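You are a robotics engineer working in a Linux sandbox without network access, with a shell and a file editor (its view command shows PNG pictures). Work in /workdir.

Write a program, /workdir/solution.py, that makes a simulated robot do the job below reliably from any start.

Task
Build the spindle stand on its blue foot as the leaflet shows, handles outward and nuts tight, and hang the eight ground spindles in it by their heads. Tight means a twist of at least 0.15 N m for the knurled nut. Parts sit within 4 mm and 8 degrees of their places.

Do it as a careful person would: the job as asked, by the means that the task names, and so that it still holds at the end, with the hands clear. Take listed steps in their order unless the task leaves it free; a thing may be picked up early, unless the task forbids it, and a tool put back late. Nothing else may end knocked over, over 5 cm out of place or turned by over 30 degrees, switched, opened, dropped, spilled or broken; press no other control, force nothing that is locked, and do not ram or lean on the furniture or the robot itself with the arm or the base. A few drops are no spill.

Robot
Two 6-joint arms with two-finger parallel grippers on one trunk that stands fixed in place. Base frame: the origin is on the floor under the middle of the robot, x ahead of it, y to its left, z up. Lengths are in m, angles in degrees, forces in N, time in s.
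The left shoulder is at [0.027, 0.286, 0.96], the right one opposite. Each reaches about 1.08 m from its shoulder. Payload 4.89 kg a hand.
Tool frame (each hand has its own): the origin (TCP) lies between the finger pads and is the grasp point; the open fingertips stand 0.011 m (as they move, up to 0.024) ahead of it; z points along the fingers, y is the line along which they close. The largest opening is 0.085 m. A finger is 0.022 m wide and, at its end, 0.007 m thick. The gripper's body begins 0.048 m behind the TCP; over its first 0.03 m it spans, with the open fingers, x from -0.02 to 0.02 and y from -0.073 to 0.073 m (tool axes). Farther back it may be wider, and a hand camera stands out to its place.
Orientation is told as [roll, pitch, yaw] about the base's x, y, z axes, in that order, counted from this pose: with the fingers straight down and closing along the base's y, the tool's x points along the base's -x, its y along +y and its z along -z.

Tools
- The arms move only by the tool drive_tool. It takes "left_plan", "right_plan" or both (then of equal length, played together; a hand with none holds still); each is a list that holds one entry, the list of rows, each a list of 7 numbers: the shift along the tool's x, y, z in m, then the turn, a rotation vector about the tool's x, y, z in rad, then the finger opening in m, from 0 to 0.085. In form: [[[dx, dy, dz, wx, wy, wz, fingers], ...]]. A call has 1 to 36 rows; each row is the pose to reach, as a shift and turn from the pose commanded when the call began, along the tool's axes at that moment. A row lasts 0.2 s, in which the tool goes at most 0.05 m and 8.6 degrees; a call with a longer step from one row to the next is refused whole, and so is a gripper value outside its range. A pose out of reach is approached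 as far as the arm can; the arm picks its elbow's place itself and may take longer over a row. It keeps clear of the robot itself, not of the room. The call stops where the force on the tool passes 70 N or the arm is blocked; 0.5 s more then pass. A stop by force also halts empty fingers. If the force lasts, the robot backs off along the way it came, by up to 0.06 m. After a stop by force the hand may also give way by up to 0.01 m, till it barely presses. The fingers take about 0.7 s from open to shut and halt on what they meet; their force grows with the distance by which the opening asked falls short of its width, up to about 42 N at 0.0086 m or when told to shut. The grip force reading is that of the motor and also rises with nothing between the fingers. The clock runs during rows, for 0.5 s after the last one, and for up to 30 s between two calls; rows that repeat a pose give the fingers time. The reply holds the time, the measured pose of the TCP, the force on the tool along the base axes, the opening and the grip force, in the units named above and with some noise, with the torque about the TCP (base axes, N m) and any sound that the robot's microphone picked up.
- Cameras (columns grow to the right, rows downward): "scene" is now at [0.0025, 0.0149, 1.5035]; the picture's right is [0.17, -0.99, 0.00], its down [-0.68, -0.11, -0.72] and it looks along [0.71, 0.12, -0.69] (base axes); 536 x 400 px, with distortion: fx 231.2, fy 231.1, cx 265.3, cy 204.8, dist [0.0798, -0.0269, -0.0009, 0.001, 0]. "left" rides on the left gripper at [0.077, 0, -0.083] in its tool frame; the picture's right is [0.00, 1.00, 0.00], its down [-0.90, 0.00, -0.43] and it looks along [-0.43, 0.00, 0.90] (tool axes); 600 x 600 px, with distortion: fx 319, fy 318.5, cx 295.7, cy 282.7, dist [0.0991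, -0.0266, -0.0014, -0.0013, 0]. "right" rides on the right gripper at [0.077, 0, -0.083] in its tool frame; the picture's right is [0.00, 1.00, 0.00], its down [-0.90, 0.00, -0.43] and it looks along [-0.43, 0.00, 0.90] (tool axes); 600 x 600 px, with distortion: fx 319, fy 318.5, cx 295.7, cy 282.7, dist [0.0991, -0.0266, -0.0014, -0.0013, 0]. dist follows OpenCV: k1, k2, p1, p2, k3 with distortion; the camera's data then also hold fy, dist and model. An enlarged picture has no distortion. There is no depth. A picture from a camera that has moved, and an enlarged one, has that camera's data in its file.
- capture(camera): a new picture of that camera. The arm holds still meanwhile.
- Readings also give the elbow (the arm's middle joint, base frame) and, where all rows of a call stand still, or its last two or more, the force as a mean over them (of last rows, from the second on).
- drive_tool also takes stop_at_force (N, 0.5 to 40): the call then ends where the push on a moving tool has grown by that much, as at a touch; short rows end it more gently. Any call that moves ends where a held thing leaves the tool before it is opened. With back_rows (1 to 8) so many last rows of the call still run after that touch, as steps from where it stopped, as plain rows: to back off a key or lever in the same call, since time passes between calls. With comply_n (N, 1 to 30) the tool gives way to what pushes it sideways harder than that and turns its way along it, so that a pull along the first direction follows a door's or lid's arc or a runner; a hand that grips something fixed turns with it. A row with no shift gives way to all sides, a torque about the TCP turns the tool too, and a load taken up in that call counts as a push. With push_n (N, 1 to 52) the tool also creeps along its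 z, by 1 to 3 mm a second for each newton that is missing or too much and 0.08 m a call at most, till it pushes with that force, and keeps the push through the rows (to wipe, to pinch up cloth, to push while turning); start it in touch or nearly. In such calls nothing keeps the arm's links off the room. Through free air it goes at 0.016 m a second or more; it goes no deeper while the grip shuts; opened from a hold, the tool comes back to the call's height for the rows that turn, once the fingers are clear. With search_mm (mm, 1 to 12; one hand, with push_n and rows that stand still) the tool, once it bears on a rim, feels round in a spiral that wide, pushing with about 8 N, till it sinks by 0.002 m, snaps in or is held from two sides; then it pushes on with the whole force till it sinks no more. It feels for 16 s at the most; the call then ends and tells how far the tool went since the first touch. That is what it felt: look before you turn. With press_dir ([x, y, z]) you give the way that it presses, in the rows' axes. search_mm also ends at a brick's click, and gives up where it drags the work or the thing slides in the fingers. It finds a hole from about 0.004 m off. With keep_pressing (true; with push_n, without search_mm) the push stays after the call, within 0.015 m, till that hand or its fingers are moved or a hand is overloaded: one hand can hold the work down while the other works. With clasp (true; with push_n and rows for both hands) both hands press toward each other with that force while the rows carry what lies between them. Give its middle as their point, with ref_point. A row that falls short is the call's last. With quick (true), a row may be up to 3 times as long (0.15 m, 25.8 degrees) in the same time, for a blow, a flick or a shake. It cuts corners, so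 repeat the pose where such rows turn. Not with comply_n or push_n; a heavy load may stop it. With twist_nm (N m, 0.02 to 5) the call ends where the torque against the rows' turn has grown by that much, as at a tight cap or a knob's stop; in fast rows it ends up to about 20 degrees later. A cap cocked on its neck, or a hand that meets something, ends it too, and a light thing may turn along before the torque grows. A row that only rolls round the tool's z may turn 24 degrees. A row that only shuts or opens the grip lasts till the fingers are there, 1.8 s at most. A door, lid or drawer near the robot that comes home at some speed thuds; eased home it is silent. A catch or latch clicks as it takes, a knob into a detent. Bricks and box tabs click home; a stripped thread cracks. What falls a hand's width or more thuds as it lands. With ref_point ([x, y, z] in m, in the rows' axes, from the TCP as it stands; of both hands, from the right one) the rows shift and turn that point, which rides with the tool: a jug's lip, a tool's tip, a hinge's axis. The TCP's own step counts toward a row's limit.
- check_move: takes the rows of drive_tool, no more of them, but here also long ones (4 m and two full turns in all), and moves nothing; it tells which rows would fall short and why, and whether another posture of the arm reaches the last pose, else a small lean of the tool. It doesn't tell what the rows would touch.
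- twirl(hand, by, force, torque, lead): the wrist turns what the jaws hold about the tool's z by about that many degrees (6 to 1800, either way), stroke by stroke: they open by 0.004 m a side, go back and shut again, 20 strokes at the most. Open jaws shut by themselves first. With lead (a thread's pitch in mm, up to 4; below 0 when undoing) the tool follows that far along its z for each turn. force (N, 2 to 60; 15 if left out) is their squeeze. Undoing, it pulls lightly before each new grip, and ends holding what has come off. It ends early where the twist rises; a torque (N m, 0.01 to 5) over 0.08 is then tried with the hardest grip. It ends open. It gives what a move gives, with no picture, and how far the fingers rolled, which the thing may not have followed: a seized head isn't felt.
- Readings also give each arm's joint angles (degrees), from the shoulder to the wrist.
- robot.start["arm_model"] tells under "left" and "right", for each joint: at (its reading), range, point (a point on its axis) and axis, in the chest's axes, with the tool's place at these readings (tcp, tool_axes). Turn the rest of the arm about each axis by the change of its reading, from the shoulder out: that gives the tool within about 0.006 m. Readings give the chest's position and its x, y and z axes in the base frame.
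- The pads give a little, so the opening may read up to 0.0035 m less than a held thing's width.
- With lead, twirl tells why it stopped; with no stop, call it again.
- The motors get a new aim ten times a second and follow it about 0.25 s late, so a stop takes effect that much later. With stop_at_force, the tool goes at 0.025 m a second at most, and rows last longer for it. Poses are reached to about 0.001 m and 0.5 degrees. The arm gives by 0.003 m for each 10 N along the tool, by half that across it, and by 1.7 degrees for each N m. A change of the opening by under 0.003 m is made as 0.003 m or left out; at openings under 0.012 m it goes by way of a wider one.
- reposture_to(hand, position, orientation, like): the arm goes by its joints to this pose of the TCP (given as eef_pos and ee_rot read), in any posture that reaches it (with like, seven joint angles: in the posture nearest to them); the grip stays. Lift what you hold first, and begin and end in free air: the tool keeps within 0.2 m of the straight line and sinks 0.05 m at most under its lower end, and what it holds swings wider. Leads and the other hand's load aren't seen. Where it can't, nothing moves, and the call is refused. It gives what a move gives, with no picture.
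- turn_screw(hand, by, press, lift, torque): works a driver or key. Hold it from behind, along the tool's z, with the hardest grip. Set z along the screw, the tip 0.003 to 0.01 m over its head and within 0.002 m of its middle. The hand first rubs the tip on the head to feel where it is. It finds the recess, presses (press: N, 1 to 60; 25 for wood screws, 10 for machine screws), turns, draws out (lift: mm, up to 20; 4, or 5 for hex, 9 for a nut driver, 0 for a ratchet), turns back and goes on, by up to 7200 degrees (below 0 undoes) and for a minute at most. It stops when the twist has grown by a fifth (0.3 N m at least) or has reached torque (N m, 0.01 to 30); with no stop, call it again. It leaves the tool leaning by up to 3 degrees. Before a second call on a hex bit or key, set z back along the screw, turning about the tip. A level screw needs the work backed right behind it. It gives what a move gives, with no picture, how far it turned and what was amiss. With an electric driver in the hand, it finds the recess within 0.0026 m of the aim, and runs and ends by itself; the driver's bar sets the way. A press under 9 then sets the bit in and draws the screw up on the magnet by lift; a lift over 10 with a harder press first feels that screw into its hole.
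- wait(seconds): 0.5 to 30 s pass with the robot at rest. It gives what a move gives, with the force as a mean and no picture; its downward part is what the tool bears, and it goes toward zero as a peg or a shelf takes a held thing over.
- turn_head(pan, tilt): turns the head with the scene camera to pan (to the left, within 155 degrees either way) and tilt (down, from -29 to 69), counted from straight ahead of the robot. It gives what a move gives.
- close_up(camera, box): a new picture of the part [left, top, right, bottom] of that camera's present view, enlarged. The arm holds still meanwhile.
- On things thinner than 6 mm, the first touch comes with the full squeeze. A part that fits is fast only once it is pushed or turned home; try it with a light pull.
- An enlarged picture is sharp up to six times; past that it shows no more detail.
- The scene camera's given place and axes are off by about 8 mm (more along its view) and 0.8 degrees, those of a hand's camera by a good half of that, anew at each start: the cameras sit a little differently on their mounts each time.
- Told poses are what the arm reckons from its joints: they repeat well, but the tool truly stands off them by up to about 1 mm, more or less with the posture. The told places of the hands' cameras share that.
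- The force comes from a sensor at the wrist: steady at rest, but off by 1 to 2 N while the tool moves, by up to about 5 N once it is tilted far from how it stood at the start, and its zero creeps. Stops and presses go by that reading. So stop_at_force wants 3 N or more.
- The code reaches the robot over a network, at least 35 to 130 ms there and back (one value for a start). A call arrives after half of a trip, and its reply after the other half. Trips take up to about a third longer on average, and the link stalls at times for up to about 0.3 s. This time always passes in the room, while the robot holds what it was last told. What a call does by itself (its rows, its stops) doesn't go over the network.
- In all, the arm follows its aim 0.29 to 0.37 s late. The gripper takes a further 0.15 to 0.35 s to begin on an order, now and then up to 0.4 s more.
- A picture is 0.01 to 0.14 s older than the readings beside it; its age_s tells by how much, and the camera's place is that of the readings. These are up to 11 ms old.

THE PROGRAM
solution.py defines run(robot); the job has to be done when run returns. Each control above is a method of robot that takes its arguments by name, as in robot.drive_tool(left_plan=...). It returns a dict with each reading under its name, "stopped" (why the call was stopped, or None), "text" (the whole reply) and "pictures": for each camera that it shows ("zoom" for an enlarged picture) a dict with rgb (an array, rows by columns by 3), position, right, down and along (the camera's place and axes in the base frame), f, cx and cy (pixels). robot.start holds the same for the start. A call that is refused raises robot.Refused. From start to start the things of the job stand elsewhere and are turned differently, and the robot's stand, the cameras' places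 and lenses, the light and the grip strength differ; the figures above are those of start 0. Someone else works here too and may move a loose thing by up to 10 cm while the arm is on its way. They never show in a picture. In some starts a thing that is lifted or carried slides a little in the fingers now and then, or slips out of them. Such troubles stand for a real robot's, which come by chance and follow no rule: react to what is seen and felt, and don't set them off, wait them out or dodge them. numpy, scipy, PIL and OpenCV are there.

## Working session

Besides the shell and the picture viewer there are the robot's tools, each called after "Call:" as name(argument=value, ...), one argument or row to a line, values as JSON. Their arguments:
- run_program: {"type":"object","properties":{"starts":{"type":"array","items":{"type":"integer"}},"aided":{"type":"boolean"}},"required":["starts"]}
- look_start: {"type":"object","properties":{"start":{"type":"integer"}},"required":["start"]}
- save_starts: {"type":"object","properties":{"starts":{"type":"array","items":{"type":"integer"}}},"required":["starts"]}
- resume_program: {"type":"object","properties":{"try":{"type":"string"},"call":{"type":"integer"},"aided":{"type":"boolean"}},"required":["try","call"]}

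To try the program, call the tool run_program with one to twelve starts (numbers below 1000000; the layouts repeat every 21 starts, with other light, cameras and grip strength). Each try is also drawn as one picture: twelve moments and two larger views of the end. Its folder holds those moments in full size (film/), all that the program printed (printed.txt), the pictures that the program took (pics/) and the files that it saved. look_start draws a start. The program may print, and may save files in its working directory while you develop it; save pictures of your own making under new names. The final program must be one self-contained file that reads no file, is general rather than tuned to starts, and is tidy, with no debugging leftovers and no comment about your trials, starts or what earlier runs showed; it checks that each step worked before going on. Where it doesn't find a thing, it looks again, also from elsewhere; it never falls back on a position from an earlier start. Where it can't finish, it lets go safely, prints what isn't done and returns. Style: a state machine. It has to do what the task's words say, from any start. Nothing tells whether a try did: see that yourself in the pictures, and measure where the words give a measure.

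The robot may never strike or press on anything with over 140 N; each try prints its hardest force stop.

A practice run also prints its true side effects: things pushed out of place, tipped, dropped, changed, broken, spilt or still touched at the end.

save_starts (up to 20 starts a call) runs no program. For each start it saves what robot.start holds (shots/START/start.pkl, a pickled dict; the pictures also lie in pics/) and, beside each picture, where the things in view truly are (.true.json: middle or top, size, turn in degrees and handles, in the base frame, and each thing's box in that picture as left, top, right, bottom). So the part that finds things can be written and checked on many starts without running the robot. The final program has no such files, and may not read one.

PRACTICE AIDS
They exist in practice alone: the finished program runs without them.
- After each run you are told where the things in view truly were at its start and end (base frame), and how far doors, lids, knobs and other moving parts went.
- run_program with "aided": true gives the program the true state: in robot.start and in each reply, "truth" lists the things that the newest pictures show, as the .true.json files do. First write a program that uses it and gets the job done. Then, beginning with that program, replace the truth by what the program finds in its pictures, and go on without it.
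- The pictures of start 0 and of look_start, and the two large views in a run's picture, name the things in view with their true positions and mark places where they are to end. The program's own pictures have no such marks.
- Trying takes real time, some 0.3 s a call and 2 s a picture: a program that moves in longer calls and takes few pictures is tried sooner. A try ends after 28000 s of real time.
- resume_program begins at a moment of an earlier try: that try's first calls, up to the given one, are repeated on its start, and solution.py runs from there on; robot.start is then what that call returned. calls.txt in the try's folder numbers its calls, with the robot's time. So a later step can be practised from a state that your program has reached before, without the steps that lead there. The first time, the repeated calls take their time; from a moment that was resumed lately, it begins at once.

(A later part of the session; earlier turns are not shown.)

View /workdir/pics/m.png

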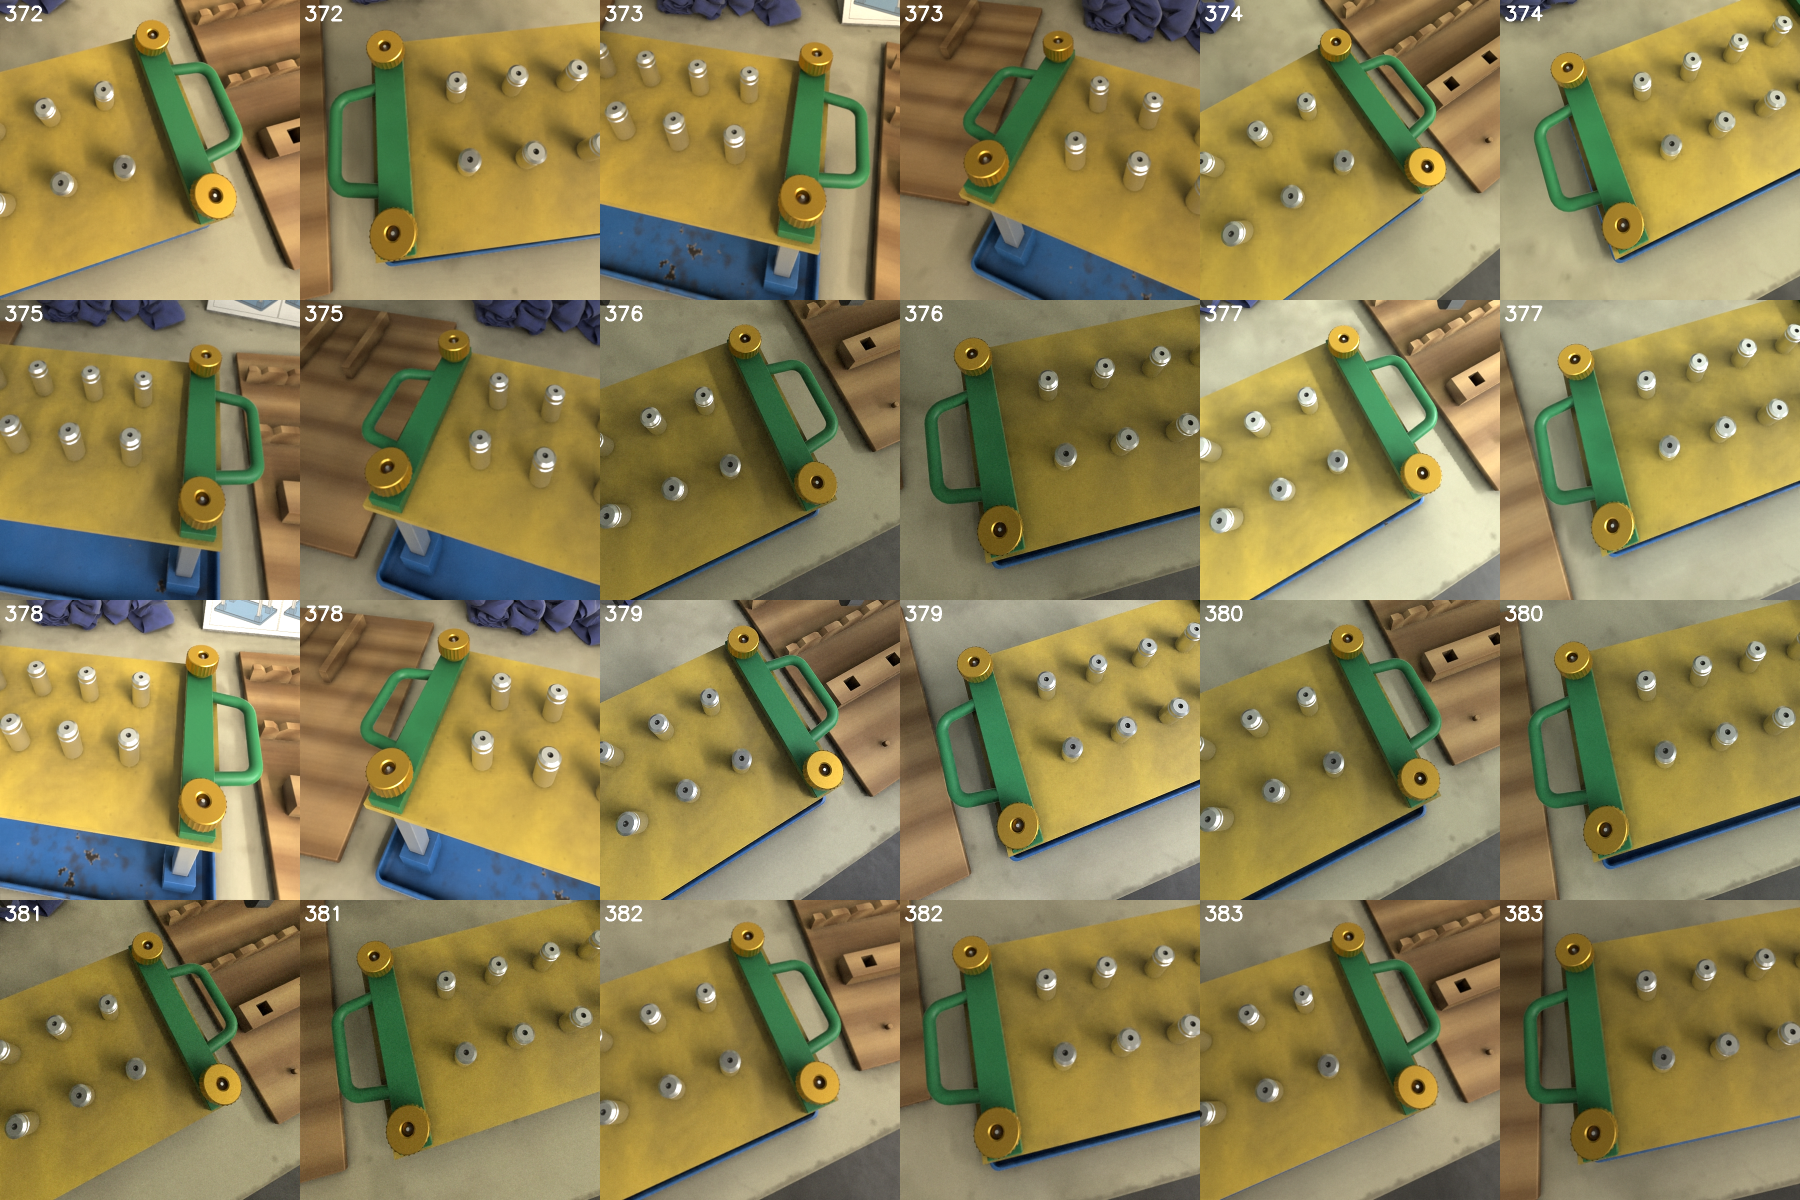

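Call:
run_program(
  starts=[354,384,385,386,387,388,389,390,391,392,393,394],
)

```text
start 354: the program ran to its end; ended at 1960 s after 779 calls; force stops 0; side effects: none; picture: runs/050_start354/film.png
truly, at the start (base frame, m): stand foot middle [0.848, 0.126, 0.757], turned 87.0 degrees; hole plate middle [0.884, 0.431, 0.775], turned -86.0 degrees; lifting handle middle [0.76, 0.561, 0.754], turned 3.0 degrees; lifting handle middle [0.764, 0.416, 0.754], turned 129.0 degrees; stand leg middle [0.761, -0.078, 0.83], turned -87.0 degrees; stand leg middle [0.764, -0.138, 0.83], turned -87.0 degrees; stand leg middle [0.767, -0.198, 0.83], turned -87.0 degrees; stand leg middle [0.77, -0.258, 0.83], turned -87.0 degrees; ground spindle middle [0.88, -0.05, 0.772], turned -87.0 degrees; ground spindle middle [0.882, -0.082, 0.772], turned -87.0 degrees; ground spindle middle [0.883, -0.114, 0.772], turned -87.0 degrees; ground spindle middle [0.885, -0.146, 0.772], turned -87.0 degrees; ground spindle middle [0.886, -0.178, 0.772], turned -87.0 degrees; ground spindle middle [0.888, -0.21, 0.772], turned -87.0 degrees; ground spindle middle [0.889, -0.242, 0.772], turned -87.0 degrees; ground spindle middle [0.89, -0.274, 0.772], turned -87.0 degrees
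truly, at the end (base frame, m): stand foot middle [0.749, 0.132, 0.757], turned 90.0 degrees; hole plate middle [0.749, 0.132, 0.877], turned -90.0 degrees; lifting handle middle [0.749, 0.243, 0.884], turned 91.0 degrees; lifting handle middle [0.75, 0.022, 0.884], turned -90.0 degrees; stand leg middle [0.799, 0.228, 0.824], turned -1.0 degrees; stand leg middle [0.8, 0.038, 0.824], turned 0.0 degrees; stand leg middle [0.699, 0.227, 0.824], turned 0.0 degrees; stand leg middle [0.699, 0.037, 0.824], turned -91.0 degrees; ground spindle middle [0.772, 0.186, 0.836], turned -5.0 degrees; ground spindle middle [0.772, 0.151, 0.836], turned 0.0 degrees; ground spindle middle [0.771, 0.114, 0.836], turned 3.0 degrees; ground spindle middle [0.772, 0.078, 0.836], turned -5.0 degrees; ground spindle middle [0.727, 0.186, 0.836], turned -2.0 degrees; ground spindle middle [0.727, 0.15, 0.836], turned -3.0 degrees; ground spindle middle [0.728, 0.114, 0.836], turned -1.0 degrees; ground spindle middle [0.728, 0.078, 0.836], turned 3.0 degrees

start 384: the program ran to its end; ended at 1991 s after 819 calls; force stops 0; side effects: none; picture: runs/050_start384/film.png
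truly, at the start (base frame, m): stand foot middle [0.696, 0.176, 0.757], turned 176.0 degrees; hole plate middle [0.787, 0.529, 0.775], turned -88.0 degrees; lifting handle middle [0.675, 0.611, 0.754], turned 36.0 degrees; lifting handle middle [0.637, 0.37, 0.752], turned 7.0 degrees; stand leg middle [0.709, 0.005, 0.83], turned -92.0 degrees; stand leg middle [0.708, -0.055, 0.83], turned -92.0 degrees; stand leg middle [0.706, -0.115, 0.83], turned -92.0 degrees; stand leg middle [0.704, -0.175, 0.83], turned -92.0 degrees; ground spindle middle [0.83, 0.024, 0.772], turned -92.0 degrees; ground spindle middle [0.829, -0.008, 0.772], turned -92.0 degrees; ground spindle middle [0.828, -0.04, 0.772], turned -92.0 degrees; ground spindle middle [0.827, -0.072, 0.772], turned -92.0 degrees; ground spindle middle [0.826, -0.104, 0.772], turned -92.0 degrees; ground spindle middle [0.826, -0.136, 0.772], turned -92.0 degrees; ground spindle middle [0.825, -0.168, 0.772], turned -92.0 degrees; ground spindle middle [0.824, -0.2, 0.772], turned -92.0 degrees
truly, at the end (base frame, m): stand foot middle [0.713, 0.195, 0.757], turned 98.0 degrees; hole plate middle [0.712, 0.195, 0.877], turned -82.0 degrees; lifting handle middle [0.728, 0.086, 0.884], turned -82.0 degrees; lifting handle middle [0.697, 0.304, 0.884], turned 98.0 degrees; stand leg middle [0.749, 0.296, 0.824], turned 8.0 degrees; stand leg middle [0.65, 0.282, 0.824], turned 6.0 degrees; stand leg middle [0.677, 0.094, 0.824], turned -84.0 degrees; ground spindle middle [0.727, 0.252, 0.836], turned 8.0 degrees; ground spindle middle [0.732, 0.217, 0.836], turned -9.0 degrees; ground spindle middle [0.737, 0.181, 0.836], turned 7.0 degrees; ground spindle middle [0.742, 0.146, 0.836], turned 7.0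 degrees; ground spindle middle [0.682, 0.246, 0.836], turned 8.0 degrees; ground spindle middle [0.689, 0.21, 0.836], turned 8.0 degrees; ground spindle middle [0.694, 0.175, 0.836], turned 8.0 degrees; ground spindle middle [0.698, 0.139, 0.836], turned 8.0 degrees; knurled nut middle [0.749, 0.296, 0.897], turned -88.0 degrees
PLACE_FOOT: the foot did not get all the way: stopped in row 34 (left hand): the held thing left the tool; the commanded pose is now the measured one
PLACE_FOOT: the foot did not get all the way: stopped in row 36 (left hand): the held thing left the tool; the commanded pose is now the measured one

start 385: the program ran to its end; ended at 1918 s after 822 calls; force stops 0; side effects: none; picture: runs/050_start385/film.png
truly, at the start (base frame, m): stand foot middle [0.878, 0.189, 0.757], turned -93.0 degrees; hole plate middle [0.9, 0.506, 0.775], turned -95.0 degrees; lifting handle middle [0.738, 0.618, 0.754], turned 49.0 degrees; lifting handle middle [0.727, 0.38, 0.754], turned -16.0 degrees; stand leg middle [0.759, -0.032, 0.83], turned -83.0 degrees; stand leg middle [0.766, -0.091, 0.83], turned -83.0 degrees; stand leg middle [0.773, -0.151, 0.83], turned -83.0 degrees; stand leg middle [0.78, -0.21, 0.83], turned -83.0 degrees; ground spindle middle [0.875, 0.004, 0.772], turned -83.0 degrees; ground spindle middle [0.879, -0.027, 0.772], turned -83.0 degrees; ground spindle middle [0.883, -0.059, 0.772], turned -83.0 degrees; ground spindle middle [0.887, -0.091, 0.772], turned -83.0 degrees; ground spindle middle [0.89, -0.123, 0.772], turned -83.0 degrees; ground spindle middle [0.894, -0.155, 0.772], turned -83.0 degrees; ground spindle middle [0.898, -0.186, 0.772], turned -83.0 degrees; ground spindle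 middle [0.902, -0.218, 0.772], turned -83.0 degrees
truly, at the end (base frame, m): stand foot middle [0.743, 0.175, 0.757], turned -90.0 degrees; hole plate middle [0.743, 0.175, 0.877], turned -90.0 degrees; lifting handle middle [0.744, 0.064, 0.884], turned -90.0 degrees; lifting handle middle [0.742, 0.285, 0.884], turned 90.0 degrees; stand leg middle [0.793, 0.27, 0.824], turned -1.0 degrees; stand leg middle [0.793, 0.08, 0.824], turned 0.0 degrees; stand leg middle [0.693, 0.27, 0.824], turned -1.0 degrees; stand leg middle [0.694, 0.08, 0.824], turned -90.0 degrees; ground spindle middle [0.765, 0.228, 0.836], turned -34.0 degrees; ground spindle middle [0.765, 0.193, 0.836], turned 0.0 degrees; ground spindle middle [0.765, 0.157, 0.836], turned -10.0 degrees; ground spindle middle [0.765, 0.121, 0.836], turned -10.0 degrees; ground spindle middle [0.721, 0.229, 0.836], turned 2.0 degrees; ground spindle middle [0.722, 0.193, 0.836], turned 1.0 degrees; ground spindle middle [0.722, 0.156, 0.836], turned 0.0 degrees; ground spindle middle [0.722, 0.121, 0.836], turned 1.0 degrees

start 386: the program ran to its end; ended at 1921 s after 798 calls; force stops 0; side effects: none; picture: runs/050_start386/film.png
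truly, at the start (base frame, m): stand foot middle [0.832, 0.227, 0.757], turned -160.0 degrees; hole plate middle [0.9, 0.572, 0.775], turned -86.0 degrees; lifting handle middle [0.716, 0.672, 0.754], turned 88.0 degrees; lifting handle middle [0.75, 0.491, 0.754], turned -86.0 degrees; stand leg middle [0.765, 0.01, 0.83], turned -90.0 degrees; stand leg middle [0.765, -0.05, 0.83], turned -90.0 degrees; stand leg middle [0.765, -0.11, 0.83], turned -90.0 degrees; stand leg middle [0.765, -0.17, 0.83], turned -90.0 degrees; ground spindle middle [0.885, 0.032, 0.772], turned -90.0 degrees; ground spindle middle [0.885, 0.0, 0.772], turned -90.0 degrees; ground spindle middle [0.885, -0.032, 0.772], turned -90.0 degrees; ground spindle middle [0.885, -0.064, 0.772], turned -90.0 degrees; ground spindle middle [0.885, -0.096, 0.772], turned -90.0 degrees; ground spindle middle [0.885, -0.128, 0.772], turned -90.0 degrees; ground spindle middle [0.885, -0.16, 0.772], turned -90.0 degrees; ground spindle middle [0.885, -0.192, 0.772], turned -90.0 degrees
truly, at the end (base frame, m): stand foot middle [0.751, 0.237, 0.757], turned -91.0 degrees; hole plate middle [0.751, 0.236, 0.877], turned -90.0 degrees; lifting handle middle [0.751, 0.127, 0.884], turned -90.0 degrees; lifting handle middle [0.752, 0.348, 0.884], turned 90.0 degrees; stand leg middle [0.802, 0.331, 0.824], turned -2.0 degrees; stand leg middle [0.702, 0.332, 0.824], turned -1.0 degrees; stand leg middle [0.701, 0.143, 0.824], turned -92.0 degrees; ground spindle middle [0.774, 0.29, 0.836], turned -2.0 degrees; ground spindle middle [0.774, 0.255, 0.836], turned 0.0 degrees; ground spindle middle [0.774, 0.219, 0.836], turned -1.0 degrees; ground spindle middle [0.774, 0.182, 0.836], turned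 -1.0 degrees; ground spindle middle [0.73, 0.291, 0.836], turned -1.0 degrees; ground spindle middle [0.73, 0.255, 0.836], turned -3.0 degrees; ground spindle middle [0.73, 0.219, 0.836], turned 0.0 degrees; ground spindle middle [0.73, 0.182, 0.836], turned 0.0 degrees; knurled nut middle [0.802, 0.331, 0.897], turned -38.0 degrees

start 387: the program ran to its end; ended at 2034 s after 869 calls; force stops 0; side effects: none; picture: runs/050_start387/film.png
truly, at the start (base frame, m): stand foot middle [0.744, 0.143, 0.757], turned 6.0 degrees; hole plate middle [0.85, 0.442, 0.775], turned -86.0 degrees; lifting handle middle [0.699, 0.466, 0.754], turned 76.0 degrees; lifting handle middle [0.7, 0.361, 0.754], turned -86.0 degrees; stand leg middle [0.727, -0.079, 0.83], turned -82.0 degrees; stand leg middle [0.735, -0.138, 0.83], turned -82.0 degrees; stand leg middle [0.744, -0.197, 0.83], turned -82.0 degrees; stand leg middle [0.752, -0.257, 0.83], turned -82.0 degrees; ground spindle middle [0.843, -0.04, 0.772], turned -82.0 degrees; ground spindle middle [0.847, -0.071, 0.772], turned -82.0 degrees; ground spindle middle [0.852, -0.103, 0.772], turned -82.0 degrees; ground spindle middle [0.856, -0.135, 0.772], turned -82.0 degrees; ground spindle middle [0.861, -0.166, 0.772], turned -82.0 degrees; ground spindle middle [0.865, -0.198, 0.772], turned -82.0 degrees; ground spindle middle [0.87, -0.23, 0.772], turned -82.0 degrees; ground spindle middle [0.874, -0.261, 0.772], turned -82.0 degrees
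truly, at the end (base frame, m): stand foot middle [0.727, 0.133, 0.757], turned 90.0 degrees; hole plate middle [0.727, 0.134, 0.877], turned -90.0 degrees; lifting handle middle [0.726, 0.023, 0.884], turned -90.0 degrees; lifting handle middle [0.728, 0.245, 0.884], turned 90.0 degrees; stand leg middle [0.778, 0.228, 0.824], turned -1.0 degrees; stand leg middle [0.777, 0.038, 0.824], turned -2.0 degrees; stand leg middle [0.678, 0.229, 0.824], turned -1.0 degrees; stand leg middle [0.677, 0.039, 0.824], turned -92.0 degrees; ground spindle middle [0.75, 0.188, 0.836], turned 8.0 degrees; ground spindle middle [0.749, 0.152, 0.836], turned -3.0 degrees; ground spindle middle [0.749, 0.116, 0.836], turned -3.0 degrees; ground spindle middle [0.748, 0.08, 0.836], turned -5.0 degrees; ground spindle middle [0.706, 0.188, 0.836], turned -2.0 degrees; ground spindle middle [0.706, 0.153, 0.836], turned 2.0 degrees; ground spindle middle [0.705, 0.116, 0.836], turned 7.0 degrees; ground spindle middle [0.705, 0.08, 0.836], turned 5.0 degrees

start 388: the program ran to its end; ended at 1922 s after 816 calls; force stops 0; side effects: none; picture: runs/050_start388/film.png
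truly, at the start (base frame, m): stand foot middle [0.755, 0.131, 0.757], turned -87.0 degrees; hole plate middle [0.824, 0.461, 0.775], turned -88.0 degrees; lifting handle middle [0.614, 0.505, 0.754], turned 143.0 degrees; lifting handle middle [0.671, 0.351, 0.754], turned -82.0 degrees; stand leg middle [0.663, -0.093, 0.83], turned -93.0 degrees; stand leg middle [0.659, -0.153, 0.83], turned -93.0 degrees; stand leg middle [0.656, -0.213, 0.83], turned -93.0 degrees; stand leg middle [0.653, -0.273, 0.83], turned -93.0 degrees; ground spindle middle [0.784, -0.077, 0.772], turned -93.0 degrees; ground spindle middle [0.782, -0.109, 0.772], turned -93.0 degrees; ground spindle middle [0.78, -0.141, 0.772], turned -93.0 degrees; ground spindle middle [0.779, -0.173, 0.772], turned -93.0 degrees; ground spindle middle [0.777, -0.205, 0.772], turned -93.0 degrees; ground spindle middle [0.775, -0.237, 0.772], turned -93.0 degrees; ground spindle middle [0.774, -0.269, 0.772], turned -93.0 degrees; ground spindle middle [0.772, -0.301, 0.772], turned -93.0 degrees
truly, at the end (base frame, m): stand foot middle [0.667, 0.134, 0.757], turned -82.0 degrees; hole plate middle [0.667, 0.134, 0.877], turned -82.0 degrees; lifting handle middle [0.651, 0.243, 0.884], turned 99.0 degrees; lifting handle middle [0.683, 0.025, 0.884], turned -82.0 degrees; stand leg middle [0.703, 0.235, 0.824], turned 8.0 degrees; stand leg middle [0.605, 0.221, 0.824], turned 7.0 degrees; stand leg middle [0.631, 0.033, 0.824], turned -84.0 degrees; ground spindle middle [0.682, 0.191, 0.836], turned 18.0 degrees; ground spindle middle [0.687, 0.155, 0.836], turned 21.0 degrees; ground spindle middle [0.692, 0.12, 0.836], turned 5.0 degrees; ground spindle middle [0.697, 0.083, 0.836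], turned 4.0 degrees; ground spindle middle [0.638, 0.185, 0.836], turned 1.0 degrees; ground spindle middle [0.642, 0.149, 0.836], turned 2.0 degrees; ground spindle middle [0.648, 0.113, 0.836], turned 12.0 degrees; ground spindle middle [0.653, 0.078, 0.836], turned 16.0 degrees; knurled nut middle [0.703, 0.235, 0.897], turned -94.0 degrees
FETCH_NUT: the nut is no longer where it was

start 389: the program ran to its end; ended at 2037 s after 913 calls; force stops 0; side effects: none; picture: runs/050_start389/film.png
truly, at the start (base frame, m): stand foot middle [0.83, 0.255, 0.757], turned -22.0 degrees; hole plate middle [0.891, 0.575, 0.775], turned -93.0 degrees; lifting handle middle [0.728, 0.707, 0.754], turned 10.0 degrees; lifting handle middle [0.736, 0.557, 0.754], turned -33.0 degrees; stand leg middle [0.765, 0.06, 0.83], turned -90.0 degrees; stand leg middle [0.765, 0.0, 0.83], turned -90.0 degrees; stand leg middle [0.765, -0.06, 0.83], turned -90.0 degrees; stand leg middle [0.765, -0.12, 0.83], turned -90.0 degrees; ground spindle middle [0.885, 0.082, 0.772], turned -90.0 degrees; ground spindle middle [0.885, 0.05, 0.772], turned -90.0 degrees; ground spindle middle [0.885, 0.018, 0.772], turned -90.0 degrees; ground spindle middle [0.885, -0.014, 0.772], turned -90.0 degrees; ground spindle middle [0.885, -0.046, 0.772], turned -90.0 degrees; ground spindle middle [0.885, -0.078, 0.772], turned -90.0 degrees; ground spindle middle [0.885, -0.11, 0.772], turned -90.0 degrees; ground spindle middle [0.885, -0.142, 0.772], turned -90.0 degrees
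truly, at the end (base frame, m): stand foot middle [0.768, 0.269, 0.757], turned -90.0 degrees; hole plate middle [0.768, 0.269, 0.877], turned -89.0 degrees; lifting handle middle [0.77, 0.158, 0.884], turned -89.0 degrees; lifting handle middle [0.767, 0.379, 0.884], turned 91.0 degrees; stand leg middle [0.817, 0.364, 0.824], turned 0.0 degrees; stand leg middle [0.819, 0.175, 0.824], turned 0.0 degrees; stand leg middle [0.718, 0.363, 0.824], turned 0.0 degrees; stand leg middle [0.719, 0.174, 0.824], turned -91.0 degrees; ground spindle middle [0.79, 0.323, 0.836], turned 13.0 degrees; ground spindle middle [0.79, 0.288, 0.836], turned 12.0 degrees; ground spindle middle [0.791, 0.251, 0.836], turned 10.0 degrees; ground spindle middle [0.792, 0.215, 0.836], turned 8.0 degrees; ground spindle middle [0.746, 0.323, 0.836], turned 6.0 degrees; ground spindle middle [0.747, 0.287, 0.836], turned 18.0 degrees; ground spindle middle [0.747, 0.25, 0.836], turned 3.0 degrees; ground spindle middle [0.747, 0.214, 0.836], turned 8.0 degrees
HANG_SPINDLE: the left arm was stopped: stopped in row 4 (left hand): the held thing left the tool; the commanded pose is now the measured one

start 390: the program ran to its end; ended at 1873 s after 783 calls; force stops 0; side effects: none; picture: runs/050_start390/film.png
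truly, at the start (base frame, m): stand foot middle [0.711, 0.136, 0.757], turned 14.0 degrees; hole plate middle [0.804, 0.453, 0.775], turned -86.0 degrees; lifting handle middle [0.594, 0.546, 0.754], turned 14.0 degrees; lifting handle middle [0.658, 0.401, 0.754], turned 136.0 degrees; stand leg middle [0.651, -0.092, 0.83], turned -80.0 degrees; stand leg middle [0.661, -0.151, 0.83], turned -80.0 degrees; stand leg middle [0.671, -0.21, 0.83], turned -80.0 degrees; stand leg middle [0.681, -0.269, 0.83], turned -80.0 degrees; ground spindle middle [0.766, -0.05, 0.772], turned -80.0 degrees; ground spindle middle [0.771, -0.081, 0.772], turned -80.0 degrees; ground spindle middle [0.777, -0.113, 0.772], turned -80.0 degrees; ground spindle middle [0.782, -0.145, 0.772], turned -80.0 degrees; ground spindle middle [0.787, -0.176, 0.772], turned -80.0 degrees; ground spindle middle [0.793, -0.208, 0.772], turned -80.0 degrees; ground spindle middle [0.798, -0.239, 0.772], turned -80.0 degrees; ground spindle middle [0.803, -0.271, 0.772], turned -80.0 degrees
truly, at the end (base frame, m): stand foot middle [0.661, 0.133, 0.757], turned 98.0 degrees; hole plate middle [0.662, 0.133, 0.877], turned -82.0 degrees; lifting handle middle [0.676, 0.024, 0.884], turned -82.0 degrees; lifting handle middle [0.647, 0.243, 0.884], turned 98.0 degrees; stand leg middle [0.698, 0.234, 0.824], turned 6.0 degrees; stand leg middle [0.599, 0.22, 0.824], turned 6.0 degrees; stand leg middle [0.625, 0.033, 0.824], turned -83.0 degrees; ground spindle middle [0.677, 0.19, 0.836], turned 16.0 degrees; ground spindle middle [0.681, 0.154, 0.836], turned 18.0 degrees; ground spindle middle [0.686, 0.118, 0.836], turned 14.0 degrees; ground spindle middle [0.691, 0.083, 0.836], turned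 9.0 degrees; ground spindle middle [0.633, 0.184, 0.836], turned 11.0 degrees; ground spindle middle [0.638, 0.149, 0.836], turned 10.0 degrees; ground spindle middle [0.643, 0.112, 0.836], turned 11.0 degrees; ground spindle middle [0.647, 0.076, 0.836], turned 11.0 degrees; knurled nut middle [0.698, 0.234, 0.897], turned 175.0 degrees

start 391: the program ran to its end; ended at 2055 s after 825 calls; force stops 0; side effects: none; picture: runs/050_start391/film.png
truly, at the start (base frame, m): stand foot middle [0.838, 0.186, 0.757], turned -176.0 degrees; hole plate middle [0.926, 0.584, 0.775], turned -92.0 degrees; lifting handle middle [0.694, 0.574, 0.754], turned 166.0 degrees; lifting handle middle [0.807, 0.477, 0.754], turned 10.0 degrees; stand leg middle [0.765, 0.01, 0.83], turned -90.0 degrees; stand leg middle [0.765, -0.05, 0.83], turned -90.0 degrees; stand leg middle [0.765, -0.11, 0.83], turned -90.0 degrees; stand leg middle [0.765, -0.17, 0.83], turned -90.0 degrees; ground spindle middle [0.885, 0.032, 0.772], turned -90.0 degrees; ground spindle middle [0.885, 0.0, 0.772], turned -90.0 degrees; ground spindle middle [0.885, -0.032, 0.772], turned -90.0 degrees; ground spindle middle [0.885, -0.064, 0.772], turned -90.0 degrees; ground spindle middle [0.885, -0.096, 0.772], turned -90.0 degrees; ground spindle middle [0.885, -0.128, 0.772], turned -90.0 degrees; ground spindle middle [0.885, -0.16, 0.772], turned -90.0 degrees; knurled nut middle [0.685, 0.085, 0.748], turned -20.0 degrees
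truly, at the end (base frame, m): stand foot middle [0.759, 0.25, 0.757], turned -90.0 degrees; hole plate middle [0.759, 0.25, 0.877], turned -90.0 degrees; lifting handle middle [0.759, 0.14, 0.884], turned -90.0 degrees; lifting handle middle [0.759, 0.361, 0.884], turned 90.0 degrees; stand leg middle [0.809, 0.345, 0.824], turned 0.0 degrees; stand leg middle [0.71, 0.345, 0.824], turned 0.0 degrees; stand leg middle [0.709, 0.155, 0.824], turned -91.0 degrees; ground spindle middle [0.781, 0.304, 0.836], turned 0.0 degrees; ground spindle middle [0.78, 0.269, 0.836], turned -5.0 degrees; ground spindle middle [0.781, 0.232, 0.836], turned -1.0 degrees; ground spindle middle [0.781, 0.197, 0.836], turned -8.0 degrees; ground spindle middle [0.737, 0.304, 0.836], turned 0.0 degrees; ground spindle middle [0.736, 0.268, 0.836], turned -3.0 degrees; ground spindle middle [0.737, 0.233, 0.836], turned -3.0 degrees; ground spindle middle [0.737, 0.196, 0.836], turned 1.0 degrees; knurled nut middle [0.809, 0.345, 0.897], turned -144.0 degrees

start 392: the program ran to its end; ended at 644 s after 429 calls; force stops 0; side effects: none; picture: runs/050_start392/film.png
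truly, at the start (base frame, m): stand foot middle [0.743, 0.229, 0.757], turned -84.0 degrees; hole plate middle [0.9, 0.576, 0.775], turned -85.0 degrees; lifting handle middle [0.723, 0.653, 0.754], turned 51.0 degrees; lifting handle middle [0.811, 0.493, 0.754], turned 172.0 degrees; stand leg middle [0.708, 0.023, 0.83], turned -96.0 degrees; stand leg middle [0.702, -0.037, 0.83], turned -96.0 degrees; stand leg middle [0.696, -0.097, 0.83], turned -96.0 degrees; stand leg middle [0.69, -0.156, 0.83], turned -96.0 degrees; ground spindle middle [0.829, 0.032, 0.772], turned -96.0 degrees; ground spindle middle [0.826, 0.001, 0.772], turned -96.0 degrees; ground spindle middle [0.823, -0.031, 0.772], turned -96.0 degrees; ground spindle middle [0.82, -0.063, 0.772], turned -96.0 degrees; ground spindle middle [0.816, -0.095, 0.772], turned -96.0 degrees; ground spindle middle [0.813, -0.127, 0.772], turned -96.0 degrees; ground spindle middle [0.81, -0.159, 0.772], turned -96.0 degrees; ground spindle middle [0.807, -0.19, 0.772], turned -96.0 degrees
truly, at the end (base frame, m): stand foot middle [0.752, 0.242, 0.757], turned -90.0 degrees; hole plate middle [0.754, 0.241, 0.892], turned -90.0 degrees; lifting handle middle [0.73, 0.653, 0.754], turned 49.0 degrees; lifting handle middle [0.817, 0.496, 0.754], turned 171.0 degrees; stand leg middle [0.802, 0.336, 0.824], turned 0.0 degrees; stand leg middle [0.801, 0.146, 0.824], turned 0.0 degrees; stand leg middle [0.702, 0.337, 0.824], turned 0.0 degrees; stand leg middle [0.701, 0.147, 0.824], turned -90.0 degrees; ground spindle middle [0.829, 0.032, 0.772], turned -96.0 degrees; ground spindle middle [0.826, 0.001, 0.772], turned -96.0 degrees; ground spindle middle [0.823, -0.031, 0.772], turned -96.0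 degrees; ground spindle middle [0.82, -0.063, 0.772], turned -96.0 degrees; ground spindle middle [0.816, -0.095, 0.772], turned -96.0 degrees; ground spindle middle [0.813, -0.127, 0.772], turned -96.0 degrees; ground spindle middle [0.81, -0.159, 0.772], turned -96.0 degrees; ground spindle middle [0.807, -0.19, 0.772], turned -96.0 degrees
SEAT_HANDLE: the stand is no longer where it was
RECOVER: the stand was not found
RECOVER: the stand was not found
RECOVER: the stand was not found
RECOVER: the stand was not found
RECOVER: the stand was not found
RECOVER: the stand was not found
RECOVER: the stand was not found
Not done: 2 x handle, 4 x nut, 8 x spindle

start 393: the program ran to its end; ended at 2018 s after 859 calls; force stops 0; side effects: none; picture: runs/050_start393/film.png
truly, at the start (base frame, m): stand foot middle [0.715, 0.264, 0.757], turned 109.0 degrees; hole plate middle [0.886, 0.594, 0.775], turned -86.0 degrees; lifting handle middle [0.735, 0.697, 0.754], turned -59.0 degrees; lifting handle middle [0.719, 0.509, 0.754], turned 169.0 degrees; stand leg middle [0.726, 0.047, 0.83], turned -92.0 degrees; stand leg middle [0.724, -0.013, 0.83], turned -92.0 degrees; stand leg middle [0.722, -0.073, 0.83], turned -92.0 degrees; stand leg middle [0.72, -0.133, 0.83], turned -92.0 degrees; ground spindle middle [0.847, 0.065, 0.772], turned -92.0 degrees; ground spindle middle [0.845, 0.033, 0.772], turned -92.0 degrees; ground spindle middle [0.844, 0.001, 0.772], turned -92.0 degrees; ground spindle middle [0.843, -0.031, 0.772], turned -92.0 degrees; ground spindle middle [0.842, -0.063, 0.772], turned -92.0 degrees; ground spindle middle [0.841, -0.095, 0.772], turned -92.0 degrees; ground spindle middle [0.84, -0.127, 0.772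], turned -92.0 degrees; ground spindle middle [0.839, -0.159, 0.772], turned -92.0 degrees
truly, at the end (base frame, m): stand foot middle [0.758, 0.27, 0.757], turned 89.0 degrees; hole plate middle [0.758, 0.27, 0.877], turned -91.0 degrees; lifting handle middle [0.757, 0.159, 0.884], turned -91.0 degrees; lifting handle middle [0.759, 0.38, 0.884], turned 89.0 degrees; stand leg middle [0.809, 0.364, 0.824], turned -2.0 degrees; stand leg middle [0.806, 0.174, 0.824], turned -2.0 degrees; stand leg middle [0.709, 0.365, 0.824], turned -2.0 degrees; stand leg middle [0.707, 0.176, 0.824], turned -92.0 degrees; ground spindle middle [0.781, 0.324, 0.836], turned 5.0 degrees; ground spindle middle [0.781, 0.288, 0.836], turned 5.0 degrees; ground spindle middle [0.78, 0.252, 0.836], turned 4.0 degrees; ground spindle middle [0.78, 0.215, 0.836], turned 4.0 degrees; ground spindle middle [0.737, 0.325, 0.836], turned -8.0 degrees; ground spindle middle [0.736, 0.288, 0.836], turned -7.0 degrees; ground spindle middle [0.736, 0.253, 0.836], turned 145.0 degrees; ground spindle middle [0.735, 0.216, 0.836], turned -9.0 degrees
PASS_SPINDLE: the right arm was stopped: stopped in row 16 (right hand): the held thing left the tool; the commanded pose is now the measured one

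start 394: the program ran to its end; ended at 2010 s after 856 calls; force stops 0; side effects: none; picture: runs/050_start394/film.png
truly, at the start (base frame, m): stand foot middle [0.816, 0.163, 0.757], turned -87.0 degrees; hole plate middle [0.905, 0.515, 0.775], turned -79.0 degrees; lifting handle middle [0.751, 0.615, 0.754], turned 132.0 degrees; lifting handle middle [0.814, 0.407, 0.754], turned -154.0 degrees; stand leg middle [0.788, -0.038, 0.83], turned -96.0 degrees; stand leg middle [0.783, -0.098, 0.83], turned -96.0 degrees; stand leg middle [0.777, -0.158, 0.83], turned -96.0 degrees; stand leg middle [0.771, -0.217, 0.83], turned -96.0 degrees; ground spindle middle [0.91, -0.028, 0.772], turned -96.0 degrees; ground spindle middle [0.907, -0.06, 0.772], turned -96.0 degrees; ground spindle middle [0.904, -0.092, 0.772], turned -96.0 degrees; ground spindle middle [0.901, -0.124, 0.772], turned -96.0 degrees; ground spindle middle [0.897, -0.156, 0.772], turned -96.0 degrees; ground spindle middle [0.894, -0.188, 0.772], turned -96.0 degrees; ground spindle middle [0.891, -0.219, 0.772], turned -96.0 degrees; ground spindle middle [0.888, -0.251, 0.772], turned -96.0 degrees
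truly, at the end (base frame, m): stand foot middle [0.743, 0.182, 0.757], turned -90.0 degrees; hole plate middle [0.743, 0.182, 0.877], turned -90.0 degrees; lifting handle middle [0.743, 0.072, 0.884], turned -90.0 degrees; lifting handle middle [0.742, 0.293, 0.884], turned 90.0 degrees; stand leg middle [0.793, 0.277, 0.824], turned -1.0 degrees; stand leg middle [0.693, 0.277, 0.824], turned -1.0 degrees; stand leg middle [0.693, 0.087, 0.824], turned -92.0 degrees; ground spindle middle [0.765, 0.236, 0.836], turned -1.0 degrees; ground spindle middle [0.764, 0.2, 0.836], turned -4.0 degrees; ground spindle middle [0.765, 0.165, 0.836], turned -4.0 degrees; ground spindle middle [0.766, 0.128, 0.836], turned 1.0 degrees; ground spindle middle [0.721, 0.236, 0.836], turned -7.0 degrees; ground spindle middle [0.72, 0.2, 0.836], turned -1.0 degrees; ground spindle middle [0.721, 0.165, 0.836], turned -4.0 degrees; ground spindle middle [0.722, 0.129, 0.836], turned -3.0 degrees; knurled nut middle [0.793, 0.277, 0.897], turned 13.0 degrees
```

```bash
cd /workdir && sed -n 165,262p runs/050_start392/calls.txt | awk '{printf "%s %s %s; ", $1,$2,$4}'; echo; ls runs/050_start392/pics/*.png | xargs -n1 basename | tr '\n' ' '; sed -n 60,90p src/64_plate.py; sed -n 240,312p src/50_bench.py
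```

```text
165 268.2 drive_tool; 166 268.2 capture; 167 268.6 check_move; 168 272.7 drive_tool; 169 272.8 capture; 170 274.5 drive_tool; 171 274.5 capture; 172 276.1 drive_tool; 173 277.9 drive_tool; 174 280.1 drive_tool; 175 281.6 drive_tool; 176 283.1 drive_tool; 177 283.1 capture; 178 283.3 check_move; 179 288.0 drive_tool; 180 288.0 capture; 181 288.4 check_move; 182 290.7 drive_tool; 183 290.7 capture; 184 290.8 check_move; 185 293.7 drive_tool; 186 293.7 capture; 187 294.0 capture; 188 295.8 check_move; 189 301.4 drive_tool; 190 301.5 capture; 191 304.1 drive_tool; 192 305.5 drive_tool; 193 308.2 drive_tool; 194 308.3 check_move; 195 310.9 drive_tool; 196 311.1 check_move; 197 315.8 drive_tool; 198 315.8 capture; 199 315.9 check_move; 200 318.2 drive_tool; 201 318.2 capture; 202 318.9 check_move; 203 324.5 drive_tool; 204 324.6 capture; 205 326.2 drive_tool; 206 327.4 drive_tool; 207 328.8 drive_tool; 208 328.8 capture; 209 331.9 drive_tool; 210 333.2 drive_tool; 211 334.1 drive_tool; 212 334.1 capture; 213 334.3 check_move; 214 339.0 drive_tool; 215 339.2 check_move; 216 345.5 drive_tool; 217 345.5 capture; 218 346.7 check_move; 219 349.6 drive_tool; 220 349.6 capture; 221 350.0 check_move; 222 353.7 drive_tool; 223 353.7 capture; 224 354.9 check_move; 225 361.3 drive_tool; 226 361.4 capture; 227 362.5 drive_tool; 228 363.6 drive_tool; 229 364.7 drive_tool; 230 366.8 drive_tool; 231 368.2 drive_tool; 232 369.7 drive_tool; 233 370.5 check_move; 234 377.8 drive_tool; 235 377.8 capture; 236 380.9 drive_tool; 237 381.5 check_move; 238 387.0 drive_tool; 239 387.1 check_move; 240 391.6 drive_tool; 241 391.6 capture; 242 392.0 check_move; 243 394.1 drive_tool; 244 394.1 capture; 245 394.5 check_move; 246 397.4 drive_tool; 247 397.5 capture; 248 398.1 check_move; 249 400.1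 drive_tool; 250 400.2 capture; 251 401.8 drive_tool; 252 401.8 capture; 253 402.5 check_move; 254 406.9 drive_tool; 255 407.5 check_move; 256 413.2 drive_tool; 257 416.6 drive_tool; 258 418.1 drive_tool; 259 419.7 drive_tool; 260 427.6 drive_tool; 261 427.7 check_move; 262 432.6 drive_tool; 
000_left.png 000_right.png 000_scene.png 005_left.png 012_right.png 018_left.png 022_left.png 026_left.png 030_left.png 033_left.png 037_left.png 040_left.png 044_left.png 048_left.png 058_left.png 064_right.png 068_right.png 072_right.png 076_right.png 079_right.png 083_right.png 089_left.png 093_left.png 100_left.png 105_left.png 107_left.png 117_left.png 120_left.png 126_left.png 131_left.png 133_left.png 139_zoom.png 147_zoom.png 157_left.png 160_left.png 166_left.png 169_left.png 171_left.png 176_zoom.png 187_left.png 190_left.png 197_left.png 200_left.png 202_left.png 209_left.png 212_left.png 215_left.png 218_left.png 219_left.png 223_left.png 232_right.png 235_right.png 238_right.png 242_right.png 247_right.png 252_left.png 255_left.png 259_left.png 262_left.png 272_left.png 278_right.png 281_right.png 284_right.png 288_right.png 290_right.png 304_right.png 310_left.png 313_left.png 316_left.png 319_left.png 322_left.png 325_left.png 328_left.png 334_right.png 339_left.png 342_left.png 345_left.png 348_left.png 351_left.png 355_left.png 358_left.png 363_right.png 368_left.png 371_left.png 375_left.png 378_left.png 381_left.png 384_left.png 387_left.png 392_right.png 398_left.png 401_left.png 404_left.png 407_left.png 410_left.png 412_left.png 415_left.png 420_right.png 426_left.png 429_left.png 432_left.png 435_left.png 438_left.png 441_left.png 444_left.png 450_right.png 455_left.png 458_left.png 461_left.png 464_left.png 467_left.png 470_left.png 473_left.png     edges = [Pose(about(Z,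 turn) @ [aside, -half, -PLATE_THICKNESS], about(Z, turn))
             for turn, half in ((0, 0.064), (90, 0.108), (180, 0.064), (270, 0.108))
             for aside in (0.0, 0.03, -0.03, 0.05, -0.05, 0.068, -0.068) if abs(aside) + half < 0.14]
    for edge, slant, bite, roll in product(edges, range(0, 56, 5), (0.018, 0.013), (90, -90)):
        hold, opening = pinch(slant, bite, roll, PINCH_PLAY)
        grasp = plate @ edge @ hold
        wanted = np.interp((plate @ edge).p[2] - bench.top, [0.04, 0.1], [45, 0])
        cost = abs(90 - angle_between(grasp.R[:, 2], -Z) - wanted) / 25 + 25 * norm(edge.p) - 150 * bite + 0.2 * (roll < 0)
        if grasp.R[2, 2] < 0.05 and not arm.failed_at(grasp):
            on_handle = room([grasp], opening, handles)[0] == 0
            choices.append((cost + 3 * on_handle, grasp, opening, edge, (slant, bite, roll)))
    things = bench.all_things(arm)
    for cost, grasp, opening, edge, (slant, bite, roll) in sorted(choices, key=lambda choice: choice[0]):
        way_in = [grasp.shifted(-back * grasp.R[:, 2]) for back in (0.0, 0.02, 0.05)]
        tipped, held = tipping(plate, edge, slant, bite, roll)
        if (room([*way_in, tipped[-1]], opening, things).min() > 0.001 and bench.allows(arm, grasp, way_in[-1], tipped[-1])
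                and over_studs(bench, held) is not None):
            note("pinch", edge.p, slant, bite, roll, grasp.R[:, 2])
            return edge, (slant, bite, roll)
    return None, None


def tipping(plate, edge, slant, bite, roll):
    """The hand's way as the pinched edge rises and the plate tips into the fingers; and the plate's pose in the hand."""
    across = -2 * (edge.p @ edge.R[:, 1]) - 0.009
    turns = [about(X, -np.degrees(TIPPING / across) * slant / 45 * t) for t in np.arange(1, 11) / 10]
    way = [plate @ edge @ Pose(across * (Y - turn @ Y), turn) @ pinch(slant * (1 - t), bite, roll)[0]
           for turn, t in zip(turns, np.arange(1, 11) / 10)]
    return way, (edge @ pinch(0, bite, roll)[0]).inverse()


            if self.vantage(arm, target, distance * farther, lean, turn) is not None:
                yield self.view(arm, target, distance * farther, lean=lean, turn=turn)

    # -- the stand

    def foot_in(self, view, near, half):
        """The foot's pose as one picture shows it, or None."""
        centre = at_height(near, self.top + 0.012)
        pose, score = find_flat([view], is_blue, FOOT_BOXES, centre, half, 0.004, np.arange(-180, 0, 3), 0.02)
        if score < 0.4:
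            return None
        yaw = pose.yaw if self.stand is None else self.stand.yaw + wrap(pose.yaw - self.stand.yaw, 180)
        pose = Pose(at_height(pose.p, self.top + FOOT_HEIGHT), about(Z, yaw))
        pose = scan([view], foot_outline(self.legs_in), pose, 0.012, 3, 0.0 if self.legs_in else 0.018)
        pose, share = follow([view], foot_with(self.legs_in), pose, 0, 0, leeway(0.004, 0.004, 0.006, 1, 1, 2))
        note("foot", pose.p, pose.yaw, score, share)
        return pose if share > 0.45 else None

    def balance(self, arm, view, foot):
        """Take a camera's colour cast from the bare table round the foot."""
        plan = Plan(at_height(foot.p, self.top), 0.2, 0.004)
        colours, seen = plan.colours(view)
        beyond = (np.abs(foot.inverse()(plan.points))[..., :2] - [0.125, 0.08]).max(-1)
        red, blue, _ = tints(colours[seen & (beyond > 0.012) & (beyond < 0.035)])
        if len(red) > 100:
            cast = np.clip([np.median(red), np.median(blue)] - np.array(TABLE_TINTS), -0.3, 0.3)
            change = np.exp([-cast[0], 0, -cast[1]], dtype=np.float32)
            arm.gains, view.image = arm.gains * change, view.image * change

    def find_foot(self):
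        """Look for the foot all over the bench."""
        for place in ([0.76, 0.17], [0.72, 0.4], [0.72, -0.05]):
            target = np.array([*place, self.top])
            for view in self.views(self.left, target, 0.42):
                foot = self.foot_in(view, target, 0.45)
                if foot is not None:
                    self.stand = Pose(at_height(foot.p, self.top + FOOT_HEIGHT), about(Z, foot.yaw))
                    self.balance(self.left, view, foot)
                    return
        raise Setback("the foot was not found")

    def calibrate(self, arm):
        """Find how the arm's camera truly sits on it, from views of the foot; returns the foot's pose."""
        arm.mount, views, poses = np.zeros(6), [], []
        for lean, turn, roll in ((0, 0, 90), (0, 0, 0), (0, 0, -90), (35, -25, -30), (45, 0, 0), (35, 25, 30)):
            if self.vantage(arm, self.stand.p, 0.25, lean, turn, roll) is None:
                continue
            view = self.view(arm, self.stand.p, 0.25, lean=lean, turn=turn, roll=roll)
            foot = self.foot_in(view, self.stand.p, 0.3)
            if foot is not None:
                views.append(view)
                poses.append(foot)
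        if len(views) < 4:
            raise Setback("too few pictures showed the foot")
        mount, foot, misfit = calibrate(views, poses, foot_with([]))
        note("calibrated", arm.side, len(views), mount[:3] * 1e3, np.degrees(mount[3:]), foot.p, foot.yaw, misfit)
        if misfit > 0.0009:
            raise Setback("the foot did not stay in one place")
        self.balance(arm, views[1], foot)
        arm.mount, arm.top = mount, foot.p[2] - FOOT_HEIGHT
        return Pose(foot.p, about(Z, foot.yaw))

    def follow_plate(self, view, reach=0.006):
        """Measure the stand again by the plate that lies on it."""
        guess, shape = self.stand @ Pose(PLATE_TOP * Z), plate_with(self.handles_on, self.spindles_in)
        plate, share = follow([view], shape, guess, reach, 1, leeway(0.002, 0.002, yaw=0.4))
        note("stand by plate", (plate.p - guess.p) * 1e3, plate.yaw - guess.yaw, share)
        if share < 0.4:
            raise Setback("the stand is no longer where it was")
        self.stand = plate @ Pose(-PLATE_TOP * Z)

    # -- the rack
```

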